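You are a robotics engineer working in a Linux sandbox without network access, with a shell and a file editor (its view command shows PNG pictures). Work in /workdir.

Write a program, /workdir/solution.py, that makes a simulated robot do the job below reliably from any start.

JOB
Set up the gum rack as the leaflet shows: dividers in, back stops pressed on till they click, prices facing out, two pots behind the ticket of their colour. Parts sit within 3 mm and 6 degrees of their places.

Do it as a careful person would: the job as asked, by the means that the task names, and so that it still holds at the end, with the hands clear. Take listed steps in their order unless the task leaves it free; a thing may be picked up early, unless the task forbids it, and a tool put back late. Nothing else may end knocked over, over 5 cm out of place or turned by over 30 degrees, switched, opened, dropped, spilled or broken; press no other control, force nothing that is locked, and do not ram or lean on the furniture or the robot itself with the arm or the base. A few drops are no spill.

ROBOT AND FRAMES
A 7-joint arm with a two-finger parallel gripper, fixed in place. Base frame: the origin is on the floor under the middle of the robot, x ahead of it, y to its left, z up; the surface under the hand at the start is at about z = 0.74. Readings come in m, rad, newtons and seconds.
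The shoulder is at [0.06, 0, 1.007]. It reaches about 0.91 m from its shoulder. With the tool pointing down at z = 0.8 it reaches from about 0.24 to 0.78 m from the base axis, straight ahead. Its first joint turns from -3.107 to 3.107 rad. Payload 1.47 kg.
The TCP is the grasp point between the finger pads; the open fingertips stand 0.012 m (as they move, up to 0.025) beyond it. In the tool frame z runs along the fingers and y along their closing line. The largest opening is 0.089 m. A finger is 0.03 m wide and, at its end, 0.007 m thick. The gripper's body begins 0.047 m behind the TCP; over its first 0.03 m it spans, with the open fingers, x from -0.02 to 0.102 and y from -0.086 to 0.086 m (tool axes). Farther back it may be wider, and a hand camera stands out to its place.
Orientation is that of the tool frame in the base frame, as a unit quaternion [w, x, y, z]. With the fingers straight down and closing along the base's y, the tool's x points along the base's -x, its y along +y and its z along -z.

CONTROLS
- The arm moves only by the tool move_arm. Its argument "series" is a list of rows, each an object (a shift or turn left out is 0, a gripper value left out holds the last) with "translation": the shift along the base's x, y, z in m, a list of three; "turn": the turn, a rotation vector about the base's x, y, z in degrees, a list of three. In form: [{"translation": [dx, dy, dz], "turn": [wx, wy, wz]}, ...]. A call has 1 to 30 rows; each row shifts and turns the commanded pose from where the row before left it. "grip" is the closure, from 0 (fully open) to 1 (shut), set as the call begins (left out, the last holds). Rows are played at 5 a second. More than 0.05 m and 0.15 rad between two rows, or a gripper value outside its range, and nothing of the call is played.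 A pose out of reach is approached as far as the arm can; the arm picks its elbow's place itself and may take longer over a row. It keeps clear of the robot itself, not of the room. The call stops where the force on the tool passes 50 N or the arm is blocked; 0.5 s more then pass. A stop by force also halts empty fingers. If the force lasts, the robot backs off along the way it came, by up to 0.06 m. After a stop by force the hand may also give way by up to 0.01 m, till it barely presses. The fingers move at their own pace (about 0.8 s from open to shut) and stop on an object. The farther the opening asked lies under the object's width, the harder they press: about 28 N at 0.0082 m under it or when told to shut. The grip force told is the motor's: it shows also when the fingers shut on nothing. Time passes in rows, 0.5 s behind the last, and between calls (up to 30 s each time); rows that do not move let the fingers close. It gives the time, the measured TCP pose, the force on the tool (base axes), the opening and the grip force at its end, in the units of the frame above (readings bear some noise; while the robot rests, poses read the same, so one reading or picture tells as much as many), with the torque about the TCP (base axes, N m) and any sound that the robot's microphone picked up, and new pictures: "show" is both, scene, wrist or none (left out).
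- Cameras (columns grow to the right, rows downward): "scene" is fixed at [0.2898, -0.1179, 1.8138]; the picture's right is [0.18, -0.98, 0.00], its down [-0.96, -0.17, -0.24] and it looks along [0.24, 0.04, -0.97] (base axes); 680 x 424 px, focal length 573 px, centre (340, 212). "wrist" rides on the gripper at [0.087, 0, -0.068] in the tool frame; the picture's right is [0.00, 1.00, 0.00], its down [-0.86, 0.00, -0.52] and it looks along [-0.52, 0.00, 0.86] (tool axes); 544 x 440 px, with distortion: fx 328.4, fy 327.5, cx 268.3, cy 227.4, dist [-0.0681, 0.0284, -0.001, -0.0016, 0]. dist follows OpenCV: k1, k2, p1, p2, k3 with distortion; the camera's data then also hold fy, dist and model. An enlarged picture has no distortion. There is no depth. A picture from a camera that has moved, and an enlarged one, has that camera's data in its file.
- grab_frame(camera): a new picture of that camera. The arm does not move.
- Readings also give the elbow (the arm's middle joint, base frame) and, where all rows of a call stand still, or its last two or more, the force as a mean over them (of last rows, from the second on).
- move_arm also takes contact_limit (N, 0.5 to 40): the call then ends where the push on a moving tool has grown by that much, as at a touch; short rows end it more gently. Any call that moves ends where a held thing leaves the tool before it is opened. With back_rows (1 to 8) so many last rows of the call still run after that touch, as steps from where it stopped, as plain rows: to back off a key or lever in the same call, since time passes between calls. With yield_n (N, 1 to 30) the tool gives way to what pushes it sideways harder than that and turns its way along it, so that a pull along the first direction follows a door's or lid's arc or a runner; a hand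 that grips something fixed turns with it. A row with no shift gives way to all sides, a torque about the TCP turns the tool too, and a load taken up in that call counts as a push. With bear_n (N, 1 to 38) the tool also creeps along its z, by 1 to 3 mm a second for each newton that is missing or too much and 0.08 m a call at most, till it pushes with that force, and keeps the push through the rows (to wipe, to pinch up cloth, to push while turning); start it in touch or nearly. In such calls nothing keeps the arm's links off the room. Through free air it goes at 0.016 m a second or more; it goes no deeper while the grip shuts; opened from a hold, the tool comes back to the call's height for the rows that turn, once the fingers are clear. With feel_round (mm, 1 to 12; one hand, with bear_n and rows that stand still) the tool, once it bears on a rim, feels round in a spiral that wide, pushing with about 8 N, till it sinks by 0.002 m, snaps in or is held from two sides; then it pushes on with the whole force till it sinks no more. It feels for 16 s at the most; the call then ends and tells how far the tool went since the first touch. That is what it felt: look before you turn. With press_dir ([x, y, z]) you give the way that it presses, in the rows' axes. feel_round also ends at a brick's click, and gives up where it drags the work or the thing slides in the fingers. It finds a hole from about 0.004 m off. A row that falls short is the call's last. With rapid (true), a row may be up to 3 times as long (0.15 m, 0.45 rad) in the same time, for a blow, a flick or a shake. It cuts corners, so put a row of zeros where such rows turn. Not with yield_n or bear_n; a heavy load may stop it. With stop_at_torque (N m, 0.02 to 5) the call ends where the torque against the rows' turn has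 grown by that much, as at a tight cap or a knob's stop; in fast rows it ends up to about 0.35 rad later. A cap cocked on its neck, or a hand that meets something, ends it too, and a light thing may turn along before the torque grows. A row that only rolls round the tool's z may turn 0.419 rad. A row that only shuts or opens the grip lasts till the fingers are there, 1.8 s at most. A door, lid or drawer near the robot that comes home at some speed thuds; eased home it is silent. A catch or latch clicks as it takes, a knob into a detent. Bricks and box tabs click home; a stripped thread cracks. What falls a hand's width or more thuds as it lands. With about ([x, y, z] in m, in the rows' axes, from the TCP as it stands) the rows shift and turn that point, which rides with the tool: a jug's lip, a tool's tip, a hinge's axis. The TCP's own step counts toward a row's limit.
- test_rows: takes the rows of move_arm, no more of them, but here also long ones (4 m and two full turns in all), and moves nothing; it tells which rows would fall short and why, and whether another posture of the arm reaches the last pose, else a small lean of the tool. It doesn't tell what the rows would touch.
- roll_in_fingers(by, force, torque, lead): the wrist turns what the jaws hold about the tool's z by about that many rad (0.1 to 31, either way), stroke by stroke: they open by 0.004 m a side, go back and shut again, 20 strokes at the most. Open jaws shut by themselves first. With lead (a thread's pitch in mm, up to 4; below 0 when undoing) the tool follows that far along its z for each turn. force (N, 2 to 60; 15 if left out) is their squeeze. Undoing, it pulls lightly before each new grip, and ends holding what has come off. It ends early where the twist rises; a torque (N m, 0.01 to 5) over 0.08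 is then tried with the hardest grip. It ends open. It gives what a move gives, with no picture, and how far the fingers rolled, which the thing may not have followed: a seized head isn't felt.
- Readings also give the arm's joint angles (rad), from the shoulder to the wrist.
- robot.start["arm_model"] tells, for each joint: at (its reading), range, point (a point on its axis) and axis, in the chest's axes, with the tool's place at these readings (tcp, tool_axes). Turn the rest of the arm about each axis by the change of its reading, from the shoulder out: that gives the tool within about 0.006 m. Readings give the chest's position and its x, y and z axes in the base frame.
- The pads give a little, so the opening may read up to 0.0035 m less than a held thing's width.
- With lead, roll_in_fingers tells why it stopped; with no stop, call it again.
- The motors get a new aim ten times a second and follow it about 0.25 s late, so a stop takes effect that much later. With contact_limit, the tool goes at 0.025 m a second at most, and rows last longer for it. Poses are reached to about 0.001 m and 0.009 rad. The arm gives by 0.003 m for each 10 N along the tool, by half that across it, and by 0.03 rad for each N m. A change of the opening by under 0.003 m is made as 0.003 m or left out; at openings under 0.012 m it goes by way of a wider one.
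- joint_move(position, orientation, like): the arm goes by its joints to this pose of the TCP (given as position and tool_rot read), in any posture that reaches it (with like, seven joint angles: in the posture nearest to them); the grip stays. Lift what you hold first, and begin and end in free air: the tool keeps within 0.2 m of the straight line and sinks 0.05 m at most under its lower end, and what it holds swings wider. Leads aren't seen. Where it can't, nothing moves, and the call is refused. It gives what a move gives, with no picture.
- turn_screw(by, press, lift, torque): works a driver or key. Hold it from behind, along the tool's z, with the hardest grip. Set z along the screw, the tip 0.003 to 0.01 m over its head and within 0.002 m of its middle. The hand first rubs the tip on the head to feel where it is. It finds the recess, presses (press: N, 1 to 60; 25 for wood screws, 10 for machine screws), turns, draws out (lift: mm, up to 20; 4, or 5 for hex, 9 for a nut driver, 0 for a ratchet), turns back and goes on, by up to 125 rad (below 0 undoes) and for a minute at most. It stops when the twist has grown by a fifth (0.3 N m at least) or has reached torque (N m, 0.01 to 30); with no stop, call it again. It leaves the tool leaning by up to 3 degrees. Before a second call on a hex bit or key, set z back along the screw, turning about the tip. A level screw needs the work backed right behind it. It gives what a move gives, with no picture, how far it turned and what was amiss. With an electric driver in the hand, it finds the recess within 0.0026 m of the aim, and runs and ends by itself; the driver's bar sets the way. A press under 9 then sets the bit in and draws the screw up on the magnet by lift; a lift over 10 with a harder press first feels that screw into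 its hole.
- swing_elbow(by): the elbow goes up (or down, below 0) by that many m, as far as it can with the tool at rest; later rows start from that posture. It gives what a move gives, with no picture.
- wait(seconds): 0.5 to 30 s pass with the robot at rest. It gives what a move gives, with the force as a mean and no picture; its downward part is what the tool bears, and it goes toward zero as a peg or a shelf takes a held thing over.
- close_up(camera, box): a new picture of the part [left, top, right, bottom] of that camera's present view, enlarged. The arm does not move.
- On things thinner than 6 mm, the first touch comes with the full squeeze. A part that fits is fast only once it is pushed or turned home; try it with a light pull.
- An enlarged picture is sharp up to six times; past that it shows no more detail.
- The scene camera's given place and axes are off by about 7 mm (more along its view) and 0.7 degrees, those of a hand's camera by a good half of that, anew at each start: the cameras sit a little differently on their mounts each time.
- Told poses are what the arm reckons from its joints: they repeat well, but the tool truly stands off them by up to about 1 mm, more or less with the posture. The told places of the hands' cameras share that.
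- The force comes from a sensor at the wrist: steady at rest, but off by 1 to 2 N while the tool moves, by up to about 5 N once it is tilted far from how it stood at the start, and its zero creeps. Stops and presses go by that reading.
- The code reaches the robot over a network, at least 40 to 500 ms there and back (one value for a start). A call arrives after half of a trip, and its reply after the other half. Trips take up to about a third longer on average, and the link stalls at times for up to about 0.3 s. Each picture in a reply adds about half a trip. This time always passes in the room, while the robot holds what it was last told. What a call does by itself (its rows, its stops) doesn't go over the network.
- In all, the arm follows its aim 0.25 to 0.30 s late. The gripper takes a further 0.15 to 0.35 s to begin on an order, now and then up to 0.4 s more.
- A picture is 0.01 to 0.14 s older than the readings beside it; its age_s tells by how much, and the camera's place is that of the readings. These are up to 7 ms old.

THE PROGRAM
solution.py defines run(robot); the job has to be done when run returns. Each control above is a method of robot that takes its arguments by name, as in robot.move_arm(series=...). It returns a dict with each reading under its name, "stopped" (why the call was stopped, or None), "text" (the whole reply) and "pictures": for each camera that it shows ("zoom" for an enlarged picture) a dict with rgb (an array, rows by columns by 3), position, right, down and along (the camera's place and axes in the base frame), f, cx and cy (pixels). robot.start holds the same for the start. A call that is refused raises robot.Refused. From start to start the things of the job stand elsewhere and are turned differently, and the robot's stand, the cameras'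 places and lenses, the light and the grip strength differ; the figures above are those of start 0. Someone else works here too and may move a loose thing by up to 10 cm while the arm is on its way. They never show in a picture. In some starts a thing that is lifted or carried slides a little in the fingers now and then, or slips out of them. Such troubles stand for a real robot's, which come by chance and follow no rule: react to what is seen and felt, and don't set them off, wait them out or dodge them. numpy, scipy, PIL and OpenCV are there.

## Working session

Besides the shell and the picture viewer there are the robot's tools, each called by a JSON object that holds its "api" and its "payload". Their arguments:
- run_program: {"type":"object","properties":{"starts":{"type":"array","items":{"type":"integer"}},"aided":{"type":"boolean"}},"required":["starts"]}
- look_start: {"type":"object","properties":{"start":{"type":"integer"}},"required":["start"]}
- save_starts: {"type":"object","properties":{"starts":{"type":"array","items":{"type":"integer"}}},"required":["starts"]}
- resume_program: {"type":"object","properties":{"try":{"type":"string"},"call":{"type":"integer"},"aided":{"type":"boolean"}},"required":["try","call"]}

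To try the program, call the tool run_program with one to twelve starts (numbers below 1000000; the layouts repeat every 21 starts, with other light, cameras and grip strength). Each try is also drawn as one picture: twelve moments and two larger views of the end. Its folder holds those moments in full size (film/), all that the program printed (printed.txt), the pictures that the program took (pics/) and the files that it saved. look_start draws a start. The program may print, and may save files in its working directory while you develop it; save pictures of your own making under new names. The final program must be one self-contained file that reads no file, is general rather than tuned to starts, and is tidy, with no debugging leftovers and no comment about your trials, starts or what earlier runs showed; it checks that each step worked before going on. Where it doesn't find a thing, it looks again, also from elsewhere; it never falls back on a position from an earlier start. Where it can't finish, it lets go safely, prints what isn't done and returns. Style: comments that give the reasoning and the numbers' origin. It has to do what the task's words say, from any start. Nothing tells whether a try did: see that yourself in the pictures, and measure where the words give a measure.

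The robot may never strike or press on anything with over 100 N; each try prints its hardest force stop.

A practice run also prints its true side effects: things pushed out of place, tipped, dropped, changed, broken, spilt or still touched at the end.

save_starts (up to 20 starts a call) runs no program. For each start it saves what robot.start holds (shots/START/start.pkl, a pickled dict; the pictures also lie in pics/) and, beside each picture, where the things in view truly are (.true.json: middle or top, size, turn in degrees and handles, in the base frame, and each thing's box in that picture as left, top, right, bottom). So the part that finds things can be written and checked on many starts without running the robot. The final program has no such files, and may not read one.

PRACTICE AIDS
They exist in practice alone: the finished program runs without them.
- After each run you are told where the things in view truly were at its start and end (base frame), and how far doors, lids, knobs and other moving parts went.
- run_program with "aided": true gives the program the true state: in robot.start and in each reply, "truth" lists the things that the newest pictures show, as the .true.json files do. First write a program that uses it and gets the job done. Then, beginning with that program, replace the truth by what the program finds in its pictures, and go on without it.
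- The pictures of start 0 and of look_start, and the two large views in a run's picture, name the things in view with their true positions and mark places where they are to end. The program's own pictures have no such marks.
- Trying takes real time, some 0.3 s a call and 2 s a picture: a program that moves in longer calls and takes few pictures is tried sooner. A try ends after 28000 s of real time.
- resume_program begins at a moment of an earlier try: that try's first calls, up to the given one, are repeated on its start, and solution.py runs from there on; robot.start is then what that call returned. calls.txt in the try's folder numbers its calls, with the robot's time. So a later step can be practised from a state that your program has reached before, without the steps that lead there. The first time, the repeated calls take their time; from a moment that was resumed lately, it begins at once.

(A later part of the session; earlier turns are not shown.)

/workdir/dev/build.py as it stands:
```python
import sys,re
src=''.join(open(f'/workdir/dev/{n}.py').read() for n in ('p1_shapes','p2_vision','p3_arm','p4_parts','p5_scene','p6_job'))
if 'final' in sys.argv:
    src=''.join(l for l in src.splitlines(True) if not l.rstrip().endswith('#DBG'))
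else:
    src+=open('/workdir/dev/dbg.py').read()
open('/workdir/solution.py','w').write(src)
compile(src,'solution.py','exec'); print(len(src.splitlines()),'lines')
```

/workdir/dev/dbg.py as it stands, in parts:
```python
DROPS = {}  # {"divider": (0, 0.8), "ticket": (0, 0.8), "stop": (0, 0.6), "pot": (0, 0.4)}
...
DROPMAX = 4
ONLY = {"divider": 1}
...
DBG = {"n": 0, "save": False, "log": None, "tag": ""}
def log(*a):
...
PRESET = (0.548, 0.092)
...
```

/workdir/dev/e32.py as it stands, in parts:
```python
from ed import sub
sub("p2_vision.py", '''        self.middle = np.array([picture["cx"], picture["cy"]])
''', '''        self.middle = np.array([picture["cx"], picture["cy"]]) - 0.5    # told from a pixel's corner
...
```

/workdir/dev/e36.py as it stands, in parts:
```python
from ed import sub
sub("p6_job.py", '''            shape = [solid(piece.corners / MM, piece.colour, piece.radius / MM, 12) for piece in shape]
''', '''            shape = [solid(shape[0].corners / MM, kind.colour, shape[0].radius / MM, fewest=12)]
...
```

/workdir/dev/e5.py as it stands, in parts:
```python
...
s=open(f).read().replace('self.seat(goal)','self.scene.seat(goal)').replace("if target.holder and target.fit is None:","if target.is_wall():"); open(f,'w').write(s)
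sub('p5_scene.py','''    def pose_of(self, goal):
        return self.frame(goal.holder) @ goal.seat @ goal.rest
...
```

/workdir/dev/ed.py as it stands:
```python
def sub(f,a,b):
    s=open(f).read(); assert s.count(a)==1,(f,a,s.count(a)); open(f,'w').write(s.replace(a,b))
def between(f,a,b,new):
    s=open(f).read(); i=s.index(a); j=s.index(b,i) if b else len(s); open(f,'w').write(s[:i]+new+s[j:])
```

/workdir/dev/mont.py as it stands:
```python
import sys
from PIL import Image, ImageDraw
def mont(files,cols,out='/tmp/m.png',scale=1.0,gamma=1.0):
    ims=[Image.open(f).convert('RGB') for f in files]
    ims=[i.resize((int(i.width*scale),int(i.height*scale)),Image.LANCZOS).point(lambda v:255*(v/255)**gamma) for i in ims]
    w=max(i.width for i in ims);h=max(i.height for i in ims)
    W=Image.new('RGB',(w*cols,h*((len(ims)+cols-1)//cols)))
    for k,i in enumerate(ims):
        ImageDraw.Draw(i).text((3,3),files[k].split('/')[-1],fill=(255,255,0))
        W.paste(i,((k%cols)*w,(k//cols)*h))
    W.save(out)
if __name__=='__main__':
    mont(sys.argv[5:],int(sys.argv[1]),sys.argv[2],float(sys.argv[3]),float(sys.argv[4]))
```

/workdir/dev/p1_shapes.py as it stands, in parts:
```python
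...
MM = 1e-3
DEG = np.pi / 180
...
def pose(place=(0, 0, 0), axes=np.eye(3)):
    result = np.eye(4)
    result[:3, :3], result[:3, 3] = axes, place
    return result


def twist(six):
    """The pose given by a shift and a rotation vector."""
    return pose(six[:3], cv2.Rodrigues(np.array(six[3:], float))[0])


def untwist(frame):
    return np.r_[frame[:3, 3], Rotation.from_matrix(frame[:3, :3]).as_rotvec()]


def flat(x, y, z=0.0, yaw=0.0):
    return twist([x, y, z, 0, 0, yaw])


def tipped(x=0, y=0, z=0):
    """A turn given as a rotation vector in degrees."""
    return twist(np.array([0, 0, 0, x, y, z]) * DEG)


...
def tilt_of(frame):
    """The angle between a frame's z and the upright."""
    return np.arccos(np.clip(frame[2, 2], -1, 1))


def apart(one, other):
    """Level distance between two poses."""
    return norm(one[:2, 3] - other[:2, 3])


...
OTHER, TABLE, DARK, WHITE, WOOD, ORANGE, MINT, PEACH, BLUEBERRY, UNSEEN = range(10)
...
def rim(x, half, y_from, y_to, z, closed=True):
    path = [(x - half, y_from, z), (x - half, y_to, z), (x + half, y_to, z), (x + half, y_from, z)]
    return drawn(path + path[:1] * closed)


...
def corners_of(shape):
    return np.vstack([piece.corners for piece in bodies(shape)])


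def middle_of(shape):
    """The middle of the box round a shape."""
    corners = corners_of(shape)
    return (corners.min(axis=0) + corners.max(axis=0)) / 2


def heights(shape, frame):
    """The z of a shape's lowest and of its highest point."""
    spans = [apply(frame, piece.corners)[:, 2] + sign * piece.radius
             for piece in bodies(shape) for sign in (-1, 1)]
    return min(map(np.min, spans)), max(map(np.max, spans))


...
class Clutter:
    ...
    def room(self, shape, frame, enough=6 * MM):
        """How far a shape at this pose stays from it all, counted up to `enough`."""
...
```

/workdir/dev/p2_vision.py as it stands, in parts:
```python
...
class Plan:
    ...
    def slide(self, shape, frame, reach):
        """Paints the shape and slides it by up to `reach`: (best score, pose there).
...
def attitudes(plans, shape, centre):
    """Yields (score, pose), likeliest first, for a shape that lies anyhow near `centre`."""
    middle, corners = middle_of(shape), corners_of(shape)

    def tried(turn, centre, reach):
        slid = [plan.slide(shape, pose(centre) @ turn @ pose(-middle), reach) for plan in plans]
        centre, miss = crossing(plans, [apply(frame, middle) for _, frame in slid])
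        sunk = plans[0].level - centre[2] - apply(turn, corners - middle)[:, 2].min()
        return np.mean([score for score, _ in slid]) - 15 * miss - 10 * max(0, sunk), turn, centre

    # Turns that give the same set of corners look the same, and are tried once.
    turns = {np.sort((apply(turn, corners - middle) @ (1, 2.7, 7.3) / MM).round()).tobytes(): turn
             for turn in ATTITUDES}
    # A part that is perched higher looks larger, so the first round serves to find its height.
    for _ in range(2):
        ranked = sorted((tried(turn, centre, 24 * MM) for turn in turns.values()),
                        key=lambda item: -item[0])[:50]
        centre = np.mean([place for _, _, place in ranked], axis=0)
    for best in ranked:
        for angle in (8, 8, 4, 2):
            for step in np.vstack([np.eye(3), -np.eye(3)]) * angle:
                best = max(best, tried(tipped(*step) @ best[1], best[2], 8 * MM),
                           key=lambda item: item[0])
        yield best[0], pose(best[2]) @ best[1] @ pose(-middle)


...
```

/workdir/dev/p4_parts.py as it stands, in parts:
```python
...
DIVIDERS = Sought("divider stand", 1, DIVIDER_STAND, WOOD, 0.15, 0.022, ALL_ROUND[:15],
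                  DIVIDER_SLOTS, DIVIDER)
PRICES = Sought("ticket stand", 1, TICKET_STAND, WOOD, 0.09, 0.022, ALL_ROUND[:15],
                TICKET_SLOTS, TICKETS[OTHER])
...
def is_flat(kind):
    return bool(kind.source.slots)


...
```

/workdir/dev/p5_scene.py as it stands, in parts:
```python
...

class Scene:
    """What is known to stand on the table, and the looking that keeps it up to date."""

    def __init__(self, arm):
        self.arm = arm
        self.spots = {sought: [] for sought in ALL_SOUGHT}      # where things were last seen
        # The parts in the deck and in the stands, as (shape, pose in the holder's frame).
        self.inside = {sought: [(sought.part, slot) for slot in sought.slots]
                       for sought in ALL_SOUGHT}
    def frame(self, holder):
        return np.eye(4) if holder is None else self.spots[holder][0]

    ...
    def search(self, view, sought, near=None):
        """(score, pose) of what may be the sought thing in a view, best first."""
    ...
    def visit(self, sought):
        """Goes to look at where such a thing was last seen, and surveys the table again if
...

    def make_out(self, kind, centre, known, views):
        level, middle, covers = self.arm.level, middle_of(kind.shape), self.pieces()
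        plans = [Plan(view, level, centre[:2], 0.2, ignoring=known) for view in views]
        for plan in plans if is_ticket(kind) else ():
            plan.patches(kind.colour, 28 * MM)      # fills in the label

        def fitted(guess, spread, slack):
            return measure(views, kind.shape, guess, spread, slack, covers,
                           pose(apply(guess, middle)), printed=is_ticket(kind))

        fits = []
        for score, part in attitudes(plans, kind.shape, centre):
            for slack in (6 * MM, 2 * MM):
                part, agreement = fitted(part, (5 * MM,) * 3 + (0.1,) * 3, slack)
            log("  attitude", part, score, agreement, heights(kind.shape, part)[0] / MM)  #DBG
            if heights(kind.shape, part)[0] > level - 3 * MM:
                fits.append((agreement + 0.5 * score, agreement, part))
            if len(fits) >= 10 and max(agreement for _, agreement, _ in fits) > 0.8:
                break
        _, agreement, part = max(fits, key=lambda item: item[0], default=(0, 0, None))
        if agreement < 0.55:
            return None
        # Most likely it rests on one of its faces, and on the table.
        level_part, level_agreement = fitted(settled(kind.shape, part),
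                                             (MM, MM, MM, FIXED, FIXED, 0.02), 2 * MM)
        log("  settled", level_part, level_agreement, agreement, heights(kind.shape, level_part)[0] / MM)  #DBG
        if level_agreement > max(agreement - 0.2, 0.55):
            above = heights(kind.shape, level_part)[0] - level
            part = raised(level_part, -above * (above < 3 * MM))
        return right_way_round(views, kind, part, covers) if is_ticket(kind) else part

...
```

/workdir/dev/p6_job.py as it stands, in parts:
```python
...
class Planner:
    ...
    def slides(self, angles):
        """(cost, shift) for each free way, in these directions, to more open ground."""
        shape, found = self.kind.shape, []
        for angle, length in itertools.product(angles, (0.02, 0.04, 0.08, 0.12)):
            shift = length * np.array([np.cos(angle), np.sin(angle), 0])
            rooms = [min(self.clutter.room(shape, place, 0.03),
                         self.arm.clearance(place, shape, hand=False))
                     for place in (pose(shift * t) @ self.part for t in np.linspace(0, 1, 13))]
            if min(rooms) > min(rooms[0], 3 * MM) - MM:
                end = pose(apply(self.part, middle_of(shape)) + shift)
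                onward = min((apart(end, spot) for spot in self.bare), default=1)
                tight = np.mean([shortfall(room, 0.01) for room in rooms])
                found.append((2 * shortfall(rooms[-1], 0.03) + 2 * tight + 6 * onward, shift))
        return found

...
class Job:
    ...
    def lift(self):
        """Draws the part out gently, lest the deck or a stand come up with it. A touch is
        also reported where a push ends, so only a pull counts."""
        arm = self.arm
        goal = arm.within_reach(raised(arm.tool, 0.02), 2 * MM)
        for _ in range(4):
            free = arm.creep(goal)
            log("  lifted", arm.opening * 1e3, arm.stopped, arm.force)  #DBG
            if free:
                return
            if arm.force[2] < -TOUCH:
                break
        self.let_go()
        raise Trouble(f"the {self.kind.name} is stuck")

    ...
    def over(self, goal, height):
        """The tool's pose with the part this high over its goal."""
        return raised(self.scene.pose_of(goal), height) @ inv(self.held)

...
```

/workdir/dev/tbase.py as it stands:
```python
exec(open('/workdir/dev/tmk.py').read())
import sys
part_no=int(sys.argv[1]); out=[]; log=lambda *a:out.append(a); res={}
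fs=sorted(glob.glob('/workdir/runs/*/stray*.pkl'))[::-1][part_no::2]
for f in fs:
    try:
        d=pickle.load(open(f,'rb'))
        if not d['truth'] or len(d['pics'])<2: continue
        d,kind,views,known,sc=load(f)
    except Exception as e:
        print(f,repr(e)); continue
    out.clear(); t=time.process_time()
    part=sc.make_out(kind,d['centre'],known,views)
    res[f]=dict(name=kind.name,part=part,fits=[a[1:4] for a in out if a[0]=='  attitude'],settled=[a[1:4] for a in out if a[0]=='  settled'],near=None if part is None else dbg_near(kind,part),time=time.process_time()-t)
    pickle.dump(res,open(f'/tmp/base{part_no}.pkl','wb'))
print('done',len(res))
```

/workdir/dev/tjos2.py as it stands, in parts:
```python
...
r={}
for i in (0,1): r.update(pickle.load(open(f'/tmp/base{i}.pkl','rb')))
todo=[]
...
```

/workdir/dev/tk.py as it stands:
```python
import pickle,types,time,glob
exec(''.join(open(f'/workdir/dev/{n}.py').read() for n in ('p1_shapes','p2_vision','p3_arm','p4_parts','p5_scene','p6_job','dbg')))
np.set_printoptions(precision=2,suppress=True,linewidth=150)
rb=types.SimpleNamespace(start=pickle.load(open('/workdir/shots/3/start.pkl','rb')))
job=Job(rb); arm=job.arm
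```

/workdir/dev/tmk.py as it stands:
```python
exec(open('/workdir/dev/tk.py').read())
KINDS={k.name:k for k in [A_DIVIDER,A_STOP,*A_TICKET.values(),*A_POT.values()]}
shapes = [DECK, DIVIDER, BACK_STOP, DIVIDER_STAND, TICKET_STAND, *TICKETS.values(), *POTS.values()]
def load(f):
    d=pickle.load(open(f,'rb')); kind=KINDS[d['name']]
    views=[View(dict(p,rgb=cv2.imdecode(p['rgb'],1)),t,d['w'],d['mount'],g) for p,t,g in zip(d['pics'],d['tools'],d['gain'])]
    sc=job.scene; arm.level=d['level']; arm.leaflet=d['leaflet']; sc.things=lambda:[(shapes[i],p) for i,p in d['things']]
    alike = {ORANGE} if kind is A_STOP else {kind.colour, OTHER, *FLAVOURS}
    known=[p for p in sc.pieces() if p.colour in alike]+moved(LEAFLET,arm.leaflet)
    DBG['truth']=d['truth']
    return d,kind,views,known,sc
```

```bash
cd /workdir/dev && export OMP_NUM_THREADS=1 OPENBLAS_NUM_THREADS=1 && python3 - <<'E'
from ed import *
f='p5_scene.py'
between(f,'''        fits = []
        for score, part in attitudes(''','''        # Most likely it rests''','''        def judged(part):
            """(merit, agreement, pose) from a guess. Among other parts there are edges to suit
            almost any guess, so the colours count as well."""
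            for slack in (6 * MM, 2 * MM):
                part, agreement = fitted(part, (5 * MM,) * 3 + (0.1,) * 3, slack)
            colours = np.mean([plan.slide(kind.shape, part, 2 * MM)[0] for plan in plans])
            log("  attitude", part, colours, agreement, heights(kind.shape, part)[0] / MM)  #DBG
            sunk = heights(kind.shape, part)[0] < level - 3 * MM
            return (0.0, 0.0, part) if sunk else (agreement + 0.5 * colours, agreement, part)

        def best_of(fits):
            return max(fits, key=lambda item: item[0])

        fits = []
        for guess in attitudes(plans, kind.shape, centre):
            fits.append(judged(guess))
            if len(fits) >= 10 and best_of(fits)[1] > SURE:
                break
        merit, agreement, part = best_of(fits)
        log("  first", merit, agreement)  #DBG
        if agreement < SURE:
            # Its neighbours may hide too much of its colour for that search. So it is also tried
            # half way back in a slot, and the best fits are jostled to get them off false edges.
            fits += [judged(guess) for guess in self.half_in(kind) if apart(guess, part) < 0.06]
            for fit_ in sorted(fits, key=lambda item: -item[0])[:3]:
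                for _ in range(2):
                    fit_ = best_of([fit_] + [judged(guess) for guess in jostled(kind.shape, fit_[2])])
                if fit_[0] > merit and fit_[1] > SURE:
                    merit, agreement, part = fit_
        log("  final", merit, agreement, part)  #DBG
        if agreement < 0.55:
            return None
''')
sub(f,'''    def make_out(self, kind,''','''    def half_in(self, kind):
        """Poses of a flat part that has one end in a slot of its stand, and one on the rim."""
        return [self.frame(kind.source) @ slot @ flat(0, 0, 6 * MM) @ tipped(x=lean, y=tilt)
                for slot in kind.source.slots for lean in (-6, 6) for tilt in (-4, 4)]

    def make_out(self, kind,''')
sub(f,'''class Scene:''','''SURE = 0.8      # a fit with this agreement is hardly ever on the wrong edges


class Scene:''')
f='p2_vision.py'
sub(f,'''"""Yields (score, pose), likeliest first,''','''"""Yields poses, likeliest first,''')
sub(f,'''        yield best[0], pose(best[2]) @ best[1] @ pose(-middle)
''','''        yield pose(best[2]) @ best[1] @ pose(-middle)


def jostled(shape, part):
    """Poses that move the part's edges by about 7 mm, a little more than a fit looks for
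    them, and those with the part turned over."""
    size, middle = np.ptp(corners_of(shape), axis=0), middle_of(shape)
    levers = [np.delete(size, axis).max() / 2 for axis in range(3)]
    steps = [twist(way * step) for step in np.diag(7 * MM / np.r_[1, 1, 1, levers])
             for way in (-1, 1)]
    return [part @ pose(middle) @ step @ pose(-middle)
            for step in steps + [tipped(x=180), tipped(y=180)]]
''')
E
sed -e 's#/tmp/base#/tmp/new#; s#settled=#final=[a[1:] for a in out if a[0] in ("  first","  final")],settled=#' tbase.py > tnew.py
(nohup python3 tnew.py 0 > o1.txt 2>&1 &  nohup python3 tnew.py 1 > o2.txt 2>&1 &) ; sleep 240; cat o1.txt o2.txt; python3 -c "
import pickle
print([len(pickle.load(open(f'/tmp/new{i}.pkl','rb'))) for i in (0,1)])"
```

```text
Traceback (most recent call last):
  File "/workdir/dev/tnew.py", line 13, in <module>
    part=sc.make_out(kind,d['centre'],known,views)
  File "<string>", line 1566, in make_out
  File "<string>", line 1530, in half_in
  File "<string>", line 1317, in frame
IndexError: list index out of range
Traceback (most recent call last):
  File "/workdir/dev/tnew.py", line 13, in <module>
    part=sc.make_out(kind,d['centre'],known,views)
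  File "<string>", line 1566, in make_out
  File "<string>", line 1530, in half_in
  File "<string>", line 1317, in frame
IndexError: list index out of rangeTraceback (most recent call last):
  File "<string>", line 3, in <module>
    print([len(pickle.load(open(f'/tmp/new{i}.pkl','rb'))) for i in (0,1)])
                           ~~~~^^^^^^^^^^^^^^^^^^^^^^^^^
FileNotFoundError: [Errno 2] No such file or directory: '/tmp/new0.pkl'
```

```bash
cd /workdir/dev && export OMP_NUM_THREADS=1 OPENBLAS_NUM_THREADS=1 && python3 - <<'E'
from ed import *
sub('p5_scene.py','''        return [self.frame(kind.source) @ slot @ flat(0, 0, 6 * MM) @ tipped(x=lean, y=tilt)
                for slot in kind.source.slots for lean in (-6, 6) for tilt in (-4, 4)]''','''        return [stand @ slot @ flat(0, 0, 6 * MM) @ tipped(x=lean, y=tilt)
                for stand in self.spots[kind.source] for slot in kind.source.slots
                for lean in (-6, 6) for tilt in (-4, 4)]''')
sub('tmk.py',"    alike =","    sc.spots[DIVIDERS]=[p for i,p in d['things'] if i==3]; sc.spots[PRICES]=[p for i,p in d['things'] if i==4]\n    alike =")
E
(nohup python3 tnew.py 0 > o1.txt 2>&1 &  nohup python3 tnew.py 1 > o2.txt 2>&1 &) ; sleep 120; cat o1.txt o2.txt; python3 -c "
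import pickle
print([len(pickle.load(open(f'/tmp/new{i}.pkl','rb'))) for i in (0,1)])"
```

```text
[16, 17]
```

```bash
cd /workdir/dev; while pgrep -f "python3 tnew.py" >/dev/null; do sleep 10; done; cat o1.txt o2.txt
```

```text
(no output)
```

```bash
cd /workdir/dev; which pgrep; ps aux | grep tnew | head -3; python3 -c "
import pickle
print([len(pickle.load(open(f'/tmp/new{i}.pkl','rb'))) for i in (0,1)])"
```

```text
/sbin/pgrep
agent    18542  0.0  0.0   4320  2652 ?        S    11:13   0:00 grep tnew
[20, 20]
```

```bash
cd /workdir/dev && python3 - <<'E'
from ed import *
sub('p5_scene.py','''        arm = self.arm
        alike = {ORANGE}''','''        arm = self.arm
        if is_flat(kind) and self.inside[kind.source]:
            # Its fall may have shifted the stand, and the parts in that would be taken for it.
            with contextlib.suppress(Trouble):
                self.visit(kind.source)
        alike = {ORANGE}''')
sub('p6_job.py','''        shape, found = self.kind.shape, []
        for angle, length''','''        shape, found = self.kind.shape, []
        if is_flat(self.kind) and self.clutter.room(shape, self.part) < -4 * MM:
            return []       # it is in a slot, and would take the stand or the deck along
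        for angle, length''')
E
sed -n '/^def gap/,/^class Clutter/p' p1_shapes.py; sleep 540; cat o1.txt o2.txt
```

```text
def gap(shape, points):
    """About how near the points come to the shape; below 0 if one is inside."""
    return min(((piece.planes[:, :3] @ points.T + piece.planes[:, 3:]).max(axis=0).min(initial=1)
                - piece.radius for piece in bodies(shape)), default=1)


def edge_points(shape, spacing):
    """Points along a shape's edges, thinned out to about this spacing."""
    points = np.vstack([piece.points for piece in bodies(shape)])
    return points[np.unique((points / spacing).round(), axis=0, return_index=True)[1]]


class Clutter:
```

```bash
cd /workdir/dev; while pgrep -f "tnew.py [01]$" >/dev/null; do sleep 10; done; cat o1.txt o2.txt
```

```text
Still running in the background as job /tmp/bash_jobs.1000/1f9b33a3e0c3 (pid 18577).
```

```bash
cd /workdir/dev; cat o1.txt o2.txt; pgrep -f "tnew.py [01]$"; python3 -c "
import pickle
print([len(pickle.load(open(f'/tmp/new{i}.pkl','rb'))) for i in (0,1)])"; md5sum ../solution.py; diff old/v039/p6_job.py p6_job.py
```

```text
done 375
done 374
[375, 374]
b49c598146cd7920e6703e93299eaeb1  ../solution.py
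205a206,207
>         if is_flat(self.kind) and self.clutter.room(shape, self.part) < -4 * MM:
>             return []       # it is in a slot, and would take the stand or the deck along
687a690
>         dbg_preset(self)  #DBG
```

```bash
cd /workdir/dev && export OMP_NUM_THREADS=1 OPENBLAS_NUM_THREADS=1 && cat > tcmp2.py <<'E'
exec(open('/workdir/dev/tk.py').read())
b={};n={}
for i in (0,1):
    b.update(pickle.load(open(f'/tmp/base{i}.pkl','rb'))); n.update(pickle.load(open(f'/tmp/new{i}.pkl','rb')))
def desc(v):
    if v['part'] is None: return None
    t=tilt_of(v['part'])/DEG
    if v['near'] is None: return (-1,round(t),None)
    return (round(norm(v['near'][0])),round(t),v['near'][3])
same=0
for f in sorted(b):
    x,y=desc(b[f]),desc(n[f])
    if x==y or (x and y and abs(x[0]-y[0])<=1 and abs(x[1]-y[1])<=4): same+=1; continue
    print(f[14:-4].replace('start','').replace('stray',''),b[f]['name'][-7:],x,'->',y,[round(float(a[1]),2) for a in n[f]['final']],round(n[f]['time']))
print('same',same,'of',len(b))
print('low merits:')
for f in sorted(n):
    m,a=n[f]['final'][-1][:2]
    if n[f]['part'] is not None and m<1.0: print(f[14:-4].replace('start','').replace('stray',''),n[f]['name'][-7:],round(m,2),round(a,2),desc(n[f]))
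print(max(v['time'] for v in n.values()))
E
python3 tcmp2.py
```

```text
017_64/011 divider None -> (23, 22, 8) [0.49, 0.8] 35
017_64/012 divider (13, 81, 8) -> (25, 22, 8) [0.76, 0.83] 31
017_64/017 divider (12, 15, 0) -> (0, 0, 0) [0.7, 0.87] 32
017_64/039 divider (2, 123, 45) -> (1, 44, 45) [0.64, 0.83] 35
017_67/012 divider (1, 73, 72) -> (3, 67, 72) [0.91, 0.91] 6
020_89/022  ticket (1, 124, 57) -> (1, 56, 57) [0.9, 0.9] 3
020_90/019  ticket (2, 52, 53) -> (2, 95, 53) [0.79, 0.79] 27
022_93/010 divider (1, 169, 11) -> (1, 11, 11) [0.88, 0.88] 5
022_94/007 divider (1, 59, 61) -> (19, 55, 61) [0.94, 0.94] 5
022_94/015 divider (1, 90, 90) -> (2, 83, 90) [0.85, 0.85] 5
022_94/019 divider (1, 90, 90) -> (2, 78, 90) [0.84, 0.84] 5
024_129/005  ticket (3, 90, 5) -> (3, 0, 5) [0.79, 0.89] 24
029_19/003  ticket (1, 90, 90) -> (5, 109, 90) [0.94, 0.94] 3
029_19/007  ticket (1, 90, 90) -> (5, 111, 90) [0.86, 0.86] 3
029_19/011  ticket (19, 107, 90) -> (15, 90, 90) [0.61, 0.61] 25
031_145/002 divider (1, 12, 12) -> (0, 168, 12) [0.84, 0.84] 6
041_271/001 divider (7, 172, 9) -> (1, 9, 9) [0.58, 0.97] 33
041_271/002 divider (17, 165, 9) -> (1, 9, 9) [0.69, 0.92] 34
same 595 of 613
low merits:
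016_66/006 divider 0.8 0.7 (16, 131, 0)
017_64/006 divider 0.99 0.73 (1, 173, 8)
017_64/010 divider 0.78 0.67 (23, 90, 8)
017_64/011 divider 0.9 0.8 (23, 22, 8)
017_64/012 divider 0.92 0.83 (25, 22, 8)
017_64/013 divider 0.98 0.82 (3, 180, 5)
017_64/017 divider 1.0 0.87 (0, 0, 0)
017_64/020 divider 0.7 0.56 (15, 60, 0)
029_19/002  ticket 0.9 0.64 (16, 93, 90)
029_19/009  ticket 0.93 0.65 (17, 104, 90)
029_19/011  ticket 0.9 0.61 (15, 90, 90)
041_271/004 divider 0.91 0.66 (3, 0, 8)
70.070167287
```

```bash
cd /workdir/dev && export OMP_NUM_THREADS=1 OPENBLAS_NUM_THREADS=1 && python3 - <<'E'
from ed import *
f='p5_scene.py'
between(f,'''        def judged(part):''','''        # Most likely it rests''','''        def refined(part):
            for slack in (6 * MM, 2 * MM):
                part, agreement = fitted(part, (5 * MM,) * 3 + (0.1,) * 3, slack)
            return part, agreement * (heights(kind.shape, part)[0] > level - 3 * MM)

        fits = []
        for score, guess in attitudes(plans, kind.shape, centre):
            part, agreement = refined(guess)
            log("  attitude", part, score, agreement, heights(kind.shape, part)[0] / MM)  #DBG
            if agreement:
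                fits.append((agreement + 0.5 * score, agreement, part))
            if len(fits) >= 10 and max(agreement for _, agreement, _ in fits) > SURE:
                break
        if not fits:
            return None
        fits.sort(key=lambda item: -item[0])
        _, agreement, part = fits[0]
        log("  first", 0, agreement)  #DBG
        if agreement < SURE:
            # Its neighbours may hide too much of its colour for that search. So it is tried half
            # way back in a slot, and the best fits are jostled to get them off false edges.
            # Among so many guesses one gains a little by chance, so only a clear gain counts.
            guesses = [guess for guess in self.half_in(kind) if apart(guess, part) < 0.06]
            guesses += [guess for _, _, near in fits[:3] for guess in jostled(kind.shape, near)]
            for _ in range(3):
                other, its_agreement = max(map(refined, guesses), key=lambda item: item[1])
                guesses = [other] + jostled(kind.shape, other)
            if its_agreement > max(agreement + 0.1, SURE):
                part, agreement = other, its_agreement
        log("  final", 0, agreement, part)  #DBG
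        if agreement < 0.55:
            return None
''')
f='p2_vision.py'
sub(f,'''"""Yields poses, likeliest first,''','''"""Yields (score, pose), likeliest first,''')
sub(f,'''        yield pose(best[2]) @ best[1]''','''        yield best[0], pose(best[2]) @ best[1]''')
sub('tnew.py',"fs=sorted(glob.glob('/workdir/runs/*/stray*.pkl'))[::-1][part_no::2]","""b={}
for i in (0,1): b.update(pickle.load(open(f'/tmp/base{i}.pkl','rb')))
fs=[f for f,v in sorted(b.items()) if not v['fits'] or max(v['fits'],key=lambda x:x[2]+0.5*x[1])[2]<0.8][::-1][part_no::2]""")
sub('tcmp2.py',"for f in sorted(b):","for f in sorted(n):")
sub('tcmp2.py',"len(b))","len(n))")
between('tcmp2.py',"print('low merits:')","print(max(","")
E
rm -f /tmp/new?.pkl; (nohup python3 tnew.py 0 > o1.txt 2>&1 &  nohup python3 tnew.py 1 > o2.txt 2>&1 &) ; python3 build.py; grep -n "ONLY =\|PRESET =" dbg.py
```

```text
2571 lines
7:ONLY = {"divider": 1}
133:PRESET = (0.548, 0.092)
```

{"api": "resume_program", "payload": {"try": "040_start271", "call": 40}}

```text
start 271: the program ran to its end; ended at 234 s after 66 calls; force stops 0; side effects: none; picture: runs/042_start271/film.png
truly, at the start (base frame, m): lane deck middle [0.482, -0.068, 0.752], turned 107.0 degrees; lane divider middle [0.549, 0.194, 0.772], turned -91.0 degrees; lane divider middle [0.549, 0.16, 0.772], turned -91.0 degrees; lane divider middle [0.548, 0.126, 0.772], turned -91.0 degrees; lane divider middle [0.548, 0.092, 0.772], turned -91.0 degrees; mint price ticket middle [0.603, 0.279, 0.774], turned -82.0 degrees; mint gum pot middle [0.689, -0.456, 0.78], turned -176.0 degrees; mint gum pot middle [0.5, -0.241, 0.78], turned -9.0 degrees; peach price ticket middle [0.651, 0.286, 0.774], turned -82.0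 degrees; peach gum pot middle [0.692, -0.306, 0.78], turned 17.0 degrees; peach gum pot middle [0.581, -0.495, 0.78], turned -81.0 degrees; blueberry price ticket middle [0.556, 0.273, 0.774], turned -82.0 degrees; blueberry gum pot middle [0.605, -0.38, 0.78], turned 50.0 degrees; blueberry gum pot middle [0.462, -0.359, 0.78], turned 32.0 degrees; back stop middle [0.408, 0.37, 0.771], turned -109.0 degrees; back stop middle [0.783, 0.353, 0.771], turned -108.0 degrees
truly, at the end (base frame, m): lane deck middle [0.482, -0.068, 0.752], turned 107.0 degrees; lane divider middle [0.549, 0.199, 0.772], turned -91.0 degrees; lane divider middle [0.549, 0.165, 0.772], turned -91.0 degrees; lane divider middle [0.548, 0.13, 0.772], turned -91.0 degrees; lane divider middle [0.508, -0.158, 0.773], turned -73.0 degrees; mint price ticket middle [0.603, 0.279, 0.774], turned -82.0 degrees; mint gum pot middle [0.689, -0.456, 0.78], turned -176.0 degrees; mint gum pot middle [0.5, -0.241, 0.78], turned -9.0 degrees; peach price ticket middle [0.651, 0.286, 0.774], turned -82.0 degrees; peach gum pot middle [0.692, -0.306, 0.78], turned 17.0 degrees; peach gum pot middle [0.581, -0.495, 0.78], turned -81.0 degrees; blueberry price ticket middle [0.556, 0.273, 0.774], turned -82.0 degrees; blueberry gum pot middle [0.605, -0.38, 0.78], turned 50.0 degrees; blueberry gum pot middle [0.462, -0.359, 0.78], turned 32.0 degrees; back stop middle [0.408, 0.37, 0.771], turned -109.0 degrees; back stop middle [0.783, 0.353, 0.771], turned -108.0 degrees
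The rack is set up.
```

```bash
cd /workdir && grep -v "^      t\|^   fit\|  cand\|situp\|attitude\|  line" runs/042_start271/log.txt | tail -32 | cut -c1-190; cd dev; while pgrep -f "tnew.py [01]$" >/dev/null; do sleep 5; done; cat o1.txt o2.txt; python3 tcmp2.py
```

```text
survey deck 1.79 <482.7 -71.5 738.7|-0.1 -0.0 107.3>
survey divider stand 1.79 <551.0 141.9 740.1|-0.0 -0.0 -0.8> 1.54 <159.0 569.3 740.0|0.0 -0.0 89.9> 1.15 <614.1 219.7 740.2|-0.0 0.0 98.6> 1.10 <152.5 -453.0 740.0|0.0 0.0 90.0> 1.07 <443.2 
survey ticket stand 1.66 <603.7 274.1 738.7|0.0 0.0 99.1> 1.35 <191.3 554.8 740.0|0.0 -0.0 0.0> 1.33 <149.8 -510.0 740.0|0.0 0.0 89.7> 1.25 <155.6 507.8 740.0|-0.0 0.0 88.5> 1.20 <155.9 288.
survey back stop 1.76 <409.5 367.8 739.7|-0.0 0.0 -109.0> 1.73 <784.7 351.7 739.8|0.0 -0.0 -106.3> 1.68 <489.0 370.6 739.8|0.0 -0.0 -73.0>
survey mint pot 1.69 <498.1 -243.8 739.5|0.0 0.0 0.0> 1.66 <685.7 -456.4 739.4|-0.0 -0.0 0.0>
survey peach pot 1.72 <692.5 -309.2 739.4|-0.0 -0.0 -0.0> 1.71 <579.0 -495.5 739.4|-0.1 -0.0 -0.0>
survey blueberry pot 1.75 <460.4 -360.5 739.3|0.0 0.0 -0.0> 1.66 <602.3 -381.3 739.5|-0.0 -0.0 -0.0>
leaflet <758.5 -125.6 740.0|-0.0 -0.0 -91.1> 0.42 [None, [6, 7, 8], [6, 7, 8]]
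  visit deck  3.12
calibrated [0.85 -0.45 -2.06 -1.64 -8.57 1.25] [1.00 0.94 0.95 0.95] <482.2 -68.1 739.9|0.0 0.1 107.4>
  visit divider stand  3.24
HUNT divider None [532.18 95.05] [530.23 273.83]
  first 0 0.71
  final 0 0.96 <551.6 92.6 755.6|-6.3 12.6 178.9>
  settled <550.4 97.1 753.9|-0.0 0.0 179.2> 0.55 0.96 753.91
FOUND divider <551.6 92.6 755.6|-6.3 12.6 178.9>
  seated? 278.43 9.02
take divider <551.6 92.6 755.6|-6.3 12.6 178.9> grip <-0.0 -0.0 45.7|0.0 180.0 0.0> 4.00 0.00 lean 9.02
  hover <551.1 92.3 755.4|-6.4 12.2 178.8> [0.51 0.32 -0.24 -5.00 0.26 -0.98] 0.95
  at grasp [-0.00 0.03 0.48 1.44 1.90 0.24] [0.08 0.31 0.12 2.20 -0.10 0.56 0.29]
  gripped 4.00
  lifted 4.00 None [0.10 -0.10 -0.50]
put deck <507.6 -157.6 751.2|-0.1 -0.0 -162.6> lean 0.06
  held [0.37 -0.04 -0.01 0.28 0.52 -3.48] 0.99
  deck <482.0 -68.4 739.6|0.1 0.1 107.4> 0.94
  held [0.45 -0.05 -0.01 -0.07 1.13 -3.06] 1.00
  deck <482.1 -68.1 739.7|0.1 0.0 107.3> 0.76
  down -1.22 stopped in row 7: the force on the tool changed by as much as was asked; the commanded pose now lies on the row's line, as far along as the tool got [-0.50 0.76 -1.22 -4.50 1.88
  deck <482.1 -67.8 739.6|-0.0 -0.0 107.3> 0.88
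CONFIRM divider [-0.72 0.53 -0.53 -5.48 -0.68 0.83] 1.00 True
  seated? 1.04 0.32
DONE divider [-0.72 0.53 -0.53 -5.48 -0.68 0.83]
done 18
done 18
017_64/010 divider (23, 90, 8) -> (1, 7, 8) [0.67, 0.89] 21
017_64/011 divider None -> (23, 22, 8) [0.49, 0.82] 25
017_64/039 divider (2, 123, 45) -> (1, 44, 45) [0.62, 0.83] 27
022_94/012 divider (1, 90, 90) -> (1, 7, 8) [0.78, 0.97] 16
022_94/019 divider (1, 90, 90) -> (1, 8, 8) [0.79, 0.91] 16
024_129/005  ticket (3, 90, 5) -> (3, 0, 5) [0.79, 0.89] 19
041_271/001 divider (7, 172, 9) -> (1, 9, 9) [0.58, 0.97] 24
041_271/002 divider (17, 165, 9) -> (1, 9, 9) [0.69, 0.92] 24
same 28 of 36
51.495636649000005
```

```bash
cd /workdir/dev && export OMP_NUM_THREADS=1 OPENBLAS_NUM_THREADS=1 && python3 - <<'E'
from ed import *
f='p5_scene.py'
between(f,'''    def half_in(self, kind):''','''    def make_out(''','''    def half_in(self, stand):
        """Poses of a flat part with one end in an empty slot of a stand, and one on its rim."""
        return [spot @ slot @ flat(0, 0, 6 * MM) @ tipped(x=lean, y=tilt)
                for spot in self.spots[stand] for slot in stand.slots
                if all(apart(slot, place) > 0.015 for _, place in self.inside[stand])
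                for lean in (-6, 6) for tilt in (-4, 4)]

''')
sub(f,"self.half_in(kind) if","self.half_in(kind.source) if")
sub('tmk.py',"    alike =","""    for st in (DIVIDERS,PRICES): sc.inside[st]=[(shapes[i],inv(sc.spots[st][0])@p) for i,p in d['things'] if i==1 or 5<=i<9]
    alike =""")
E
rm -f /tmp/new?.pkl; (python3 tnew.py 0 > o1.txt 2>&1 &  python3 tnew.py 1 > o2.txt 2>&1; wait); cat o1.txt o2.txt; python3 tcmp2.py; sed -n '/^def apart/,/^$/p' p1_shapes.py
```

```text
done 18
done 18
017_64/010 divider (23, 90, 8) -> (1, 7, 8) [0.67, 0.89] 24
017_64/017 divider (12, 15, 0) -> (0, 0, 0) [0.7, 0.94] 24
017_64/039 divider (2, 123, 45) -> (1, 44, 45) [0.62, 0.83] 30
022_94/012 divider (1, 90, 90) -> (1, 7, 8) [0.78, 0.97] 16
022_94/019 divider (1, 90, 90) -> (1, 8, 8) [0.79, 0.91] 15
024_129/005  ticket (3, 90, 5) -> (3, 0, 5) [0.79, 0.89] 20
041_271/001 divider (7, 172, 9) -> (1, 9, 9) [0.58, 0.97] 25
041_271/002 divider (17, 165, 9) -> (1, 9, 9) [0.69, 0.92] 25
same 28 of 36
53.555542333000005
def apart(one, other):
    """Level distance between two poses."""
    return norm(one[:2, 3] - other[:2, 3])
```

```bash
cd /workdir/dev && export OMP_NUM_THREADS=1 OPENBLAS_NUM_THREADS=1 && sed -i "s#^fs=.*#fs=['022_start94/stray012','022_start94/stray019']#" trel.py && python3 trel.py | head -2; python3 mont.py 1 m.png 0.7 0.8 ../runs/022_start94/stray012.jpg; python3 - <<'E'
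exec(open('/workdir/dev/tk.py').read())
n={}
for i in (0,1): n.update(pickle.load(open(f'/tmp/new{i}.pkl','rb')))
for k in ('012','019'):
    f=f'/workdir/runs/022_start94/stray{k}.pkl'; d=pickle.load(open(f,'rb')); stand=[p for i,p in d['things'] if i==3][0]
    print(untwist(inv(stand)@n[f]['part'])*1e3, [(untwist(inv(stand)@p)*1e3).round() for i,p in d['things'] if i==1])
E
```

```text
022 012 centre [-16. -39.  15.] standoff [] [(array([  0., -16.,  33.]), -90, 8), (array([-10., -41.,  25.]), -83, 90)] known [17, 51]
022 019 centre [-10. -39.  15.] standoff [] [(array([  1., -17.,  33.]), -90, 8), (array([-10., -43.,  25.]), -83, 90)] known [17, 51]
[  -0.07  -17.73   11.2  -123.82   -5.8    -1.9 ] [array([-0., 17., 10.,  0., -0.,  1.]), array([-0., 51., 10.,  8., -0., -3.])]
[   0.93  -18.9    11.16 -131.45    0.29   -0.12] [array([-0., 17., 10.,  0., -0.,  1.]), array([-0., 51., 10.,  8., -0., -3.])]
```

View /workdir/dev/m.png

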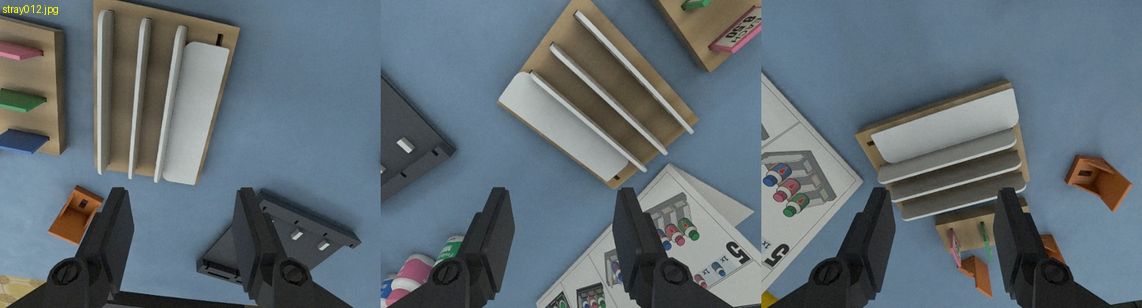

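```bash
cd /workdir/dev && python3 - <<'E'
import re
s=open('dbg.py').read()
s=re.sub(r'^DROPS = .*$','DROPS = {"divider": (0, 0.06), "ticket": (0, 0.06)}',s,flags=re.M)
s=re.sub(r'^ONLY = .*$','ONLY = {"divider": 2, "ticket": 1}',s,flags=re.M)
s=re.sub(r'^PRESET = .*$','PRESET = None',s,flags=re.M)
s=re.sub(r'^DROPMAX = .*$','DROPMAX = 2',s,flags=re.M)
open('dbg.py','w').write(s)
E
python3 build.py; cat sum.sh
```

```text
2572 lines
#!/bin/bash
for d in "$@"; do echo; echo "== $d $(grep -h calibrated $d/log.txt | tail -1| cut -c12-80)"; grep "^take\|  down\|^DONE\|truth-seat\|TROUBLE\|  felt\|  deck\|pressed\|^put\|SLID\|DECK MOVED\|^CONFIRM\|^FOUND\|^HUNT\|FORCED\|MOVED\|GONE" $d/log.txt | sed 's/stopped in row.*got//' | awk '/^take/{printf " |%s%s:",substr($2,1,1) ($3~/^</?"":substr($3,1,1)),($NF>3?int($NF+.5):"")} /^  down/{printf " %.1f",$2} /  felt/{printf " FELT%.1f",$2} /pressed/{if($4!="")printf " p%s",$3; else if ($3==38) printf " NOSNAP"} /^put/{if($2!="deck"||$NF>20)printf " REST-%s/%d",$2,$NF} /SLID/{printf " SLID%s,%s,%s/%s",$2,$4,$6,$8} /DECK MOVED/{printf " DECKMOVED"} /visit.*(MOVED|GONE)/{printf " [%s]",$0} /^  deck/{if($NF<0.6)printf " d%s",$NF} /^CONFIRM/{if($(NF-1)<0.75||$NF!="True")printf " C%s%s",$(NF-1),substr($NF,1,1)} /^HUNT/{printf " H"} /^FOUND/{printf " FOUND"} /FORCED/{printf " FORCED"} /^DRAG/{printf " DRAG"} /^PUSH/{printf " PUSH"} /^DONE/{sub(/DONE [a-z ]*\[/,""); if($1*$1+$2*$2>1.5)printf " I%.1f,%.1f",$1,$2} /truth-seat/{sub(/\[/,""); if($2*$2+$3*$3>4)printf " T%.1f,%.1f",$2,$3} /TROUBLE SLIP/{printf " SLIP"; next} /TROUBLE/{sub(/TROUBLE (the )?/,"!"); printf " %s",substr($0,1,28)}'; echo; tail -n 3 $d/printed.txt | cut -c1-200; done; echo
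```

{"api": "run_program", "payload": {"starts": [64,66,94,19], "aided": true}}

```text
start 64: the program ran to its end; ended at 1126 s after 430 calls; force stops 0; side effects: none; picture: runs/043_start64/film.png
truly, at the start (base frame, m): lane deck middle [0.462, -0.078, 0.752], turned -18.0 degrees; lane divider middle [0.553, 0.2, 0.772], turned -77.0 degrees; lane divider middle [0.561, 0.167, 0.772], turned -77.0 degrees; lane divider middle [0.568, 0.134, 0.772], turned -77.0 degrees; lane divider middle [0.576, 0.101, 0.772], turned -77.0 degrees; mint price ticket middle [0.567, 0.296, 0.774], turned -86.0 degrees; mint gum pot middle [0.719, -0.38, 0.78], turned 14.0 degrees; mint gum pot middle [0.64, -0.215, 0.78], turned -16.0 degrees; peach price ticket middle [0.615, 0.3, 0.774], turned -86.0 degrees; peach gum pot middle [0.621, -0.296, 0.78], turned 25.0 degrees; peach gum pot middle [0.579, -0.462, 0.78], turned 1.0 degrees; blueberry price ticket middle [0.519, 0.293, 0.774], turned -86.0 degrees; blueberry gum pot middle [0.605, -0.38, 0.78], turned 50.0 degrees; blueberry gum pot middle [0.434, -0.326, 0.78], turned 4.0 degrees; back stop middle [0.38, 0.246, 0.771], turned -77.0 degrees; back stop middle [0.762, 0.392, 0.771], turned -78.0 degrees
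truly, at the end (base frame, m): lane deck middle [0.462, -0.078, 0.752], turned -18.0 degrees; lane divider middle [0.466, 0.202, 0.772], turned -95.0 degrees; lane divider middle [0.463, 0.168, 0.772], turned -95.0 degrees; lane divider middle [0.459, 0.118, 0.773], turned -95.0 degrees; lane divider middle [0.457, 0.098, 0.772], turned -95.0 degrees; mint price ticket middle [0.567, 0.296, 0.774], turned -86.0 degrees; mint gum pot middle [0.719, -0.38, 0.78], turned 14.0 degrees; mint gum pot middle [0.64, -0.215, 0.78], turned -16.0 degrees; peach price ticket middle [0.615, 0.3, 0.774], turned -86.0 degrees; peach gum pot middle [0.621, -0.296, 0.78], turned 25.0 degrees; peach gum pot middle [0.579, -0.462, 0.78], turned 1.0 degrees; blueberry price ticket middle [0.519, 0.293, 0.774], turned -86.0 degrees; blueberry gum pot middle [0.605, -0.38, 0.78], turned 50.0 degrees; blueberry gum pot middle [0.434, -0.326, 0.78], turned 4.0 degrees; back stop middle [0.377, 0.251, 0.771], turned -80.0 degrees; back stop middle [0.762, 0.392, 0.771], turned -78.0 degrees
slip divider [0.532 0.1   0.844] 
Not done: divider, divider, mint ticket (there is no way to move the divider).

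start 66: the program ran to its end; ended at 3129 s after 1140 calls; force stops 0; side effects: none; picture: runs/043_start66/film.png
truly, at the start (base frame, m): lane deck middle [0.536, 0.022, 0.752], turned 171.0 degrees; lane divider middle [0.611, 0.273, 0.772], turned -87.0 degrees; lane divider middle [0.613, 0.239, 0.772], turned -87.0 degrees; lane divider middle [0.615, 0.205, 0.772], turned -87.0 degrees; lane divider middle [0.616, 0.171, 0.772], turned -87.0 degrees; mint price ticket middle [0.637, 0.374, 0.774], turned -94.0 degrees; mint gum pot middle [0.641, -0.403, 0.78], turned -22.0 degrees; mint gum pot middle [0.482, -0.14, 0.78], turned -34.0 degrees; peach price ticket middle [0.685, 0.371, 0.774], turned -94.0 degrees; peach gum pot middle [0.682, -0.184, 0.78], turned 2.0 degrees; peach gum pot middle [0.411, -0.269, 0.78], turned -33.0 degrees; blueberry price ticket middle [0.589, 0.377, 0.774], turned -94.0 degrees; blueberry gum pot middle [0.674, -0.305, 0.78], turned 53.0 degrees; blueberry gum pot middle [0.576, -0.224, 0.78], turned 32.0 degrees; back stop middle [0.496, 0.528, 0.771], turned -98.0 degrees; back stop middle [0.705, 0.492, 0.771], turned -103.0 degrees
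truly, at the end (base frame, m): lane deck middle [0.536, 0.021, 0.752], turned 171.0 degrees; lane divider middle [0.604, 0.367, 0.772], turned -90.0 degrees; lane divider middle [0.549, 0.219, 0.742], turned 121.0 degrees; lane divider middle [0.628, 0.005, 0.773], turned -9.0 degrees; lane divider middle [0.608, 0.216, 0.746], turned 134.0 degrees; mint price ticket middle [0.637, 0.416, 0.774], turned -90.0 degrees; mint gum pot middle [0.641, -0.403, 0.78], turned -22.0 degrees; mint gum pot middle [0.482, -0.14, 0.78], turned -34.0 degrees; peach price ticket middle [0.685, 0.416, 0.774], turned -90.0 degrees; peach gum pot middle [0.682, -0.184, 0.78], turned 2.0 degrees; peach gum pot middle [0.411, -0.269, 0.78], turned -33.0 degrees; blueberry gum pot middle [0.674, -0.305, 0.78], turned 53.0 degrees; blueberry gum pot middle [0.576, -0.224, 0.78], turned 32.0 degrees; back stop middle [0.496, 0.528, 0.771], turned -98.0 degrees; back stop middle [0.705, 0.492, 0.771], turned -103.0 degrees; back stop middle [0.583, 0.512, 0.771], turned -100.0 degrees
slip divider [0.619 0.124 0.844] 
slip divider [0.6   0.181 0.845] 
slip divider [0.63  0.15  0.755] 
slip divider [0.607 0.22  0.755] 
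Not done: divider, mint ticket (the fingers did not close on the divider).

start 94: the program ran to its end; ended at 1263 s after 581 calls; force stops 0; side effects: none; picture: runs/043_start94/film.png
truly, at the start (base frame, m): lane deck middle [0.428, -0.077, 0.752], turned -105.0 degrees; lane divider middle [0.641, 0.219, 0.772], turned -89.0 degrees; lane divider middle [0.642, 0.185, 0.772], turned -89.0 degrees; lane divider middle [0.643, 0.151, 0.772], turned -89.0 degrees; lane divider middle [0.643, 0.117, 0.772], turned -89.0 degrees; mint price ticket middle [0.626, 0.305, 0.774], turned -91.0 degrees; mint gum pot middle [0.708, -0.347, 0.78], turned -7.0 degrees; mint gum pot middle [0.648, -0.173, 0.78], turned -19.0 degrees; peach price ticket middle [0.674, 0.305, 0.774], turned -91.0 degrees; peach gum pot middle [0.617, -0.272, 0.78], turned 11.0 degrees; peach gum pot middle [0.593, -0.478, 0.78], turned -19.0 degrees; blueberry price ticket middle [0.578, 0.306, 0.774], turned -91.0 degrees; blueberry gum pot middle [0.609, -0.367, 0.78], turned -6.0 degrees; blueberry gum pot middle [0.515, -0.348, 0.78], turned 44.0 degrees; back stop middle [0.468, 0.248, 0.771], turned -114.0 degrees; back stop middle [0.671, 0.412, 0.771], turned -67.0 degrees
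truly, at the end (base frame, m): lane deck middle [0.428, -0.077, 0.752], turned -105.0 degrees; lane divider middle [0.651, 0.219, 0.772], turned -88.0 degrees; lane divider middle [0.652, 0.187, 0.772], turned -88.0 degrees; lane divider middle [0.647, 0.16, 0.764], turned 93.0 degrees; lane divider middle [0.454, 0.012, 0.773], turned 75.0 degrees; mint price ticket middle [0.626, 0.305, 0.774], turned -91.0 degrees; mint gum pot middle [0.708, -0.347, 0.78], turned -7.0 degrees; mint gum pot middle [0.648, -0.173, 0.78], turned -19.0 degrees; peach price ticket middle [0.674, 0.305, 0.774], turned -91.0 degrees; peach gum pot middle [0.617, -0.272, 0.78], turned 11.0 degrees; peach gum pot middle [0.593, -0.478, 0.78], turned -19.0 degrees; blueberry price ticket middle [0.578, 0.306, 0.774], turned -91.0 degrees; blueberry gum pot middle [0.609, -0.367, 0.78], turned -6.0 degrees; blueberry gum pot middle [0.515, -0.348, 0.78], turned 44.0 degrees; back stop middle [0.468, 0.248, 0.771], turned -114.0 degrees; back stop middle [0.671, 0.412, 0.771], turned -67.0 degrees
slip divider [0.6   0.093 0.844] 
slip divider [0.606 0.117 0.844] thud
Not done: divider, mint ticket (there is no way to move the divider).

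start 19: the program ran to its end; ended at 1177 s after 524 calls; force stops 0; side effects: none; picture: runs/043_start19/film.png
truly, at the start (base frame, m): lane deck middle [0.482, -0.068, 0.752], turned 107.0 degrees; lane divider middle [0.549, 0.195, 0.772], turned -91.0 degrees; lane divider middle [0.549, 0.161, 0.772], turned -91.0 degrees; lane divider middle [0.548, 0.127, 0.772], turned -91.0 degrees; lane divider middle [0.548, 0.093, 0.772], turned -91.0 degrees; mint price ticket middle [0.603, 0.28, 0.774], turned -82.0 degrees; mint gum pot middle [0.689, -0.456, 0.78], turned -176.0 degrees; mint gum pot middle [0.5, -0.241, 0.78], turned -9.0 degrees; peach price ticket middle [0.651, 0.286, 0.774], turned -82.0 degrees; peach gum pot middle [0.693, -0.306, 0.78], turned 17.0 degrees; peach gum pot middle [0.581, -0.495, 0.78], turned -81.0 degrees; blueberry price ticket middle [0.556, 0.273, 0.774], turned -82.0 degrees; blueberry gum pot middle [0.605, -0.38, 0.78], turned 50.0 degrees; blueberry gum pot middle [0.462, -0.359, 0.78], turned 32.0 degrees; back stop middle [0.408, 0.37, 0.771], turned -109.0 degrees; back stop middle [0.783, 0.353, 0.771], turned -108.0 degrees
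truly, at the end (base frame, m): lane deck middle [0.479, -0.072, 0.752], turned 108.0 degrees; lane divider middle [0.526, 0.209, 0.772], turned -99.0 degrees; lane divider middle [0.52, 0.174, 0.772], turned -99.0 degrees; lane divider middle [0.515, 0.14, 0.772], turned -99.0 degrees; lane divider middle [0.43, 0.213, 0.762], turned 169.0 degrees; mint price ticket middle [0.603, 0.28, 0.774], turned -82.0 degrees; mint gum pot middle [0.689, -0.456, 0.78], turned -176.0 degrees; mint gum pot middle [0.5, -0.241, 0.78], turned -9.0 degrees; peach price ticket middle [0.651, 0.286, 0.774], turned -82.0 degrees; peach gum pot middle [0.693, -0.306, 0.78], turned 17.0 degrees; peach gum pot middle [0.581, -0.495, 0.78], turned -81.0 degrees; blueberry price ticket middle [0.556, 0.273, 0.774], turned -82.0 degrees; blueberry gum pot middle [0.605, -0.38, 0.78], turned 50.0 degrees; blueberry gum pot middle [0.462, -0.359, 0.78], turned 32.0 degrees; back stop middle [0.408, 0.37, 0.771], turned -109.0 degrees; back stop middle [0.783, 0.353, 0.771], turned -108.0 degrees
slip divider [0.538 0.032 0.844] thud
Not done: divider, divider, mint ticket (the hand met something on its way down).
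```

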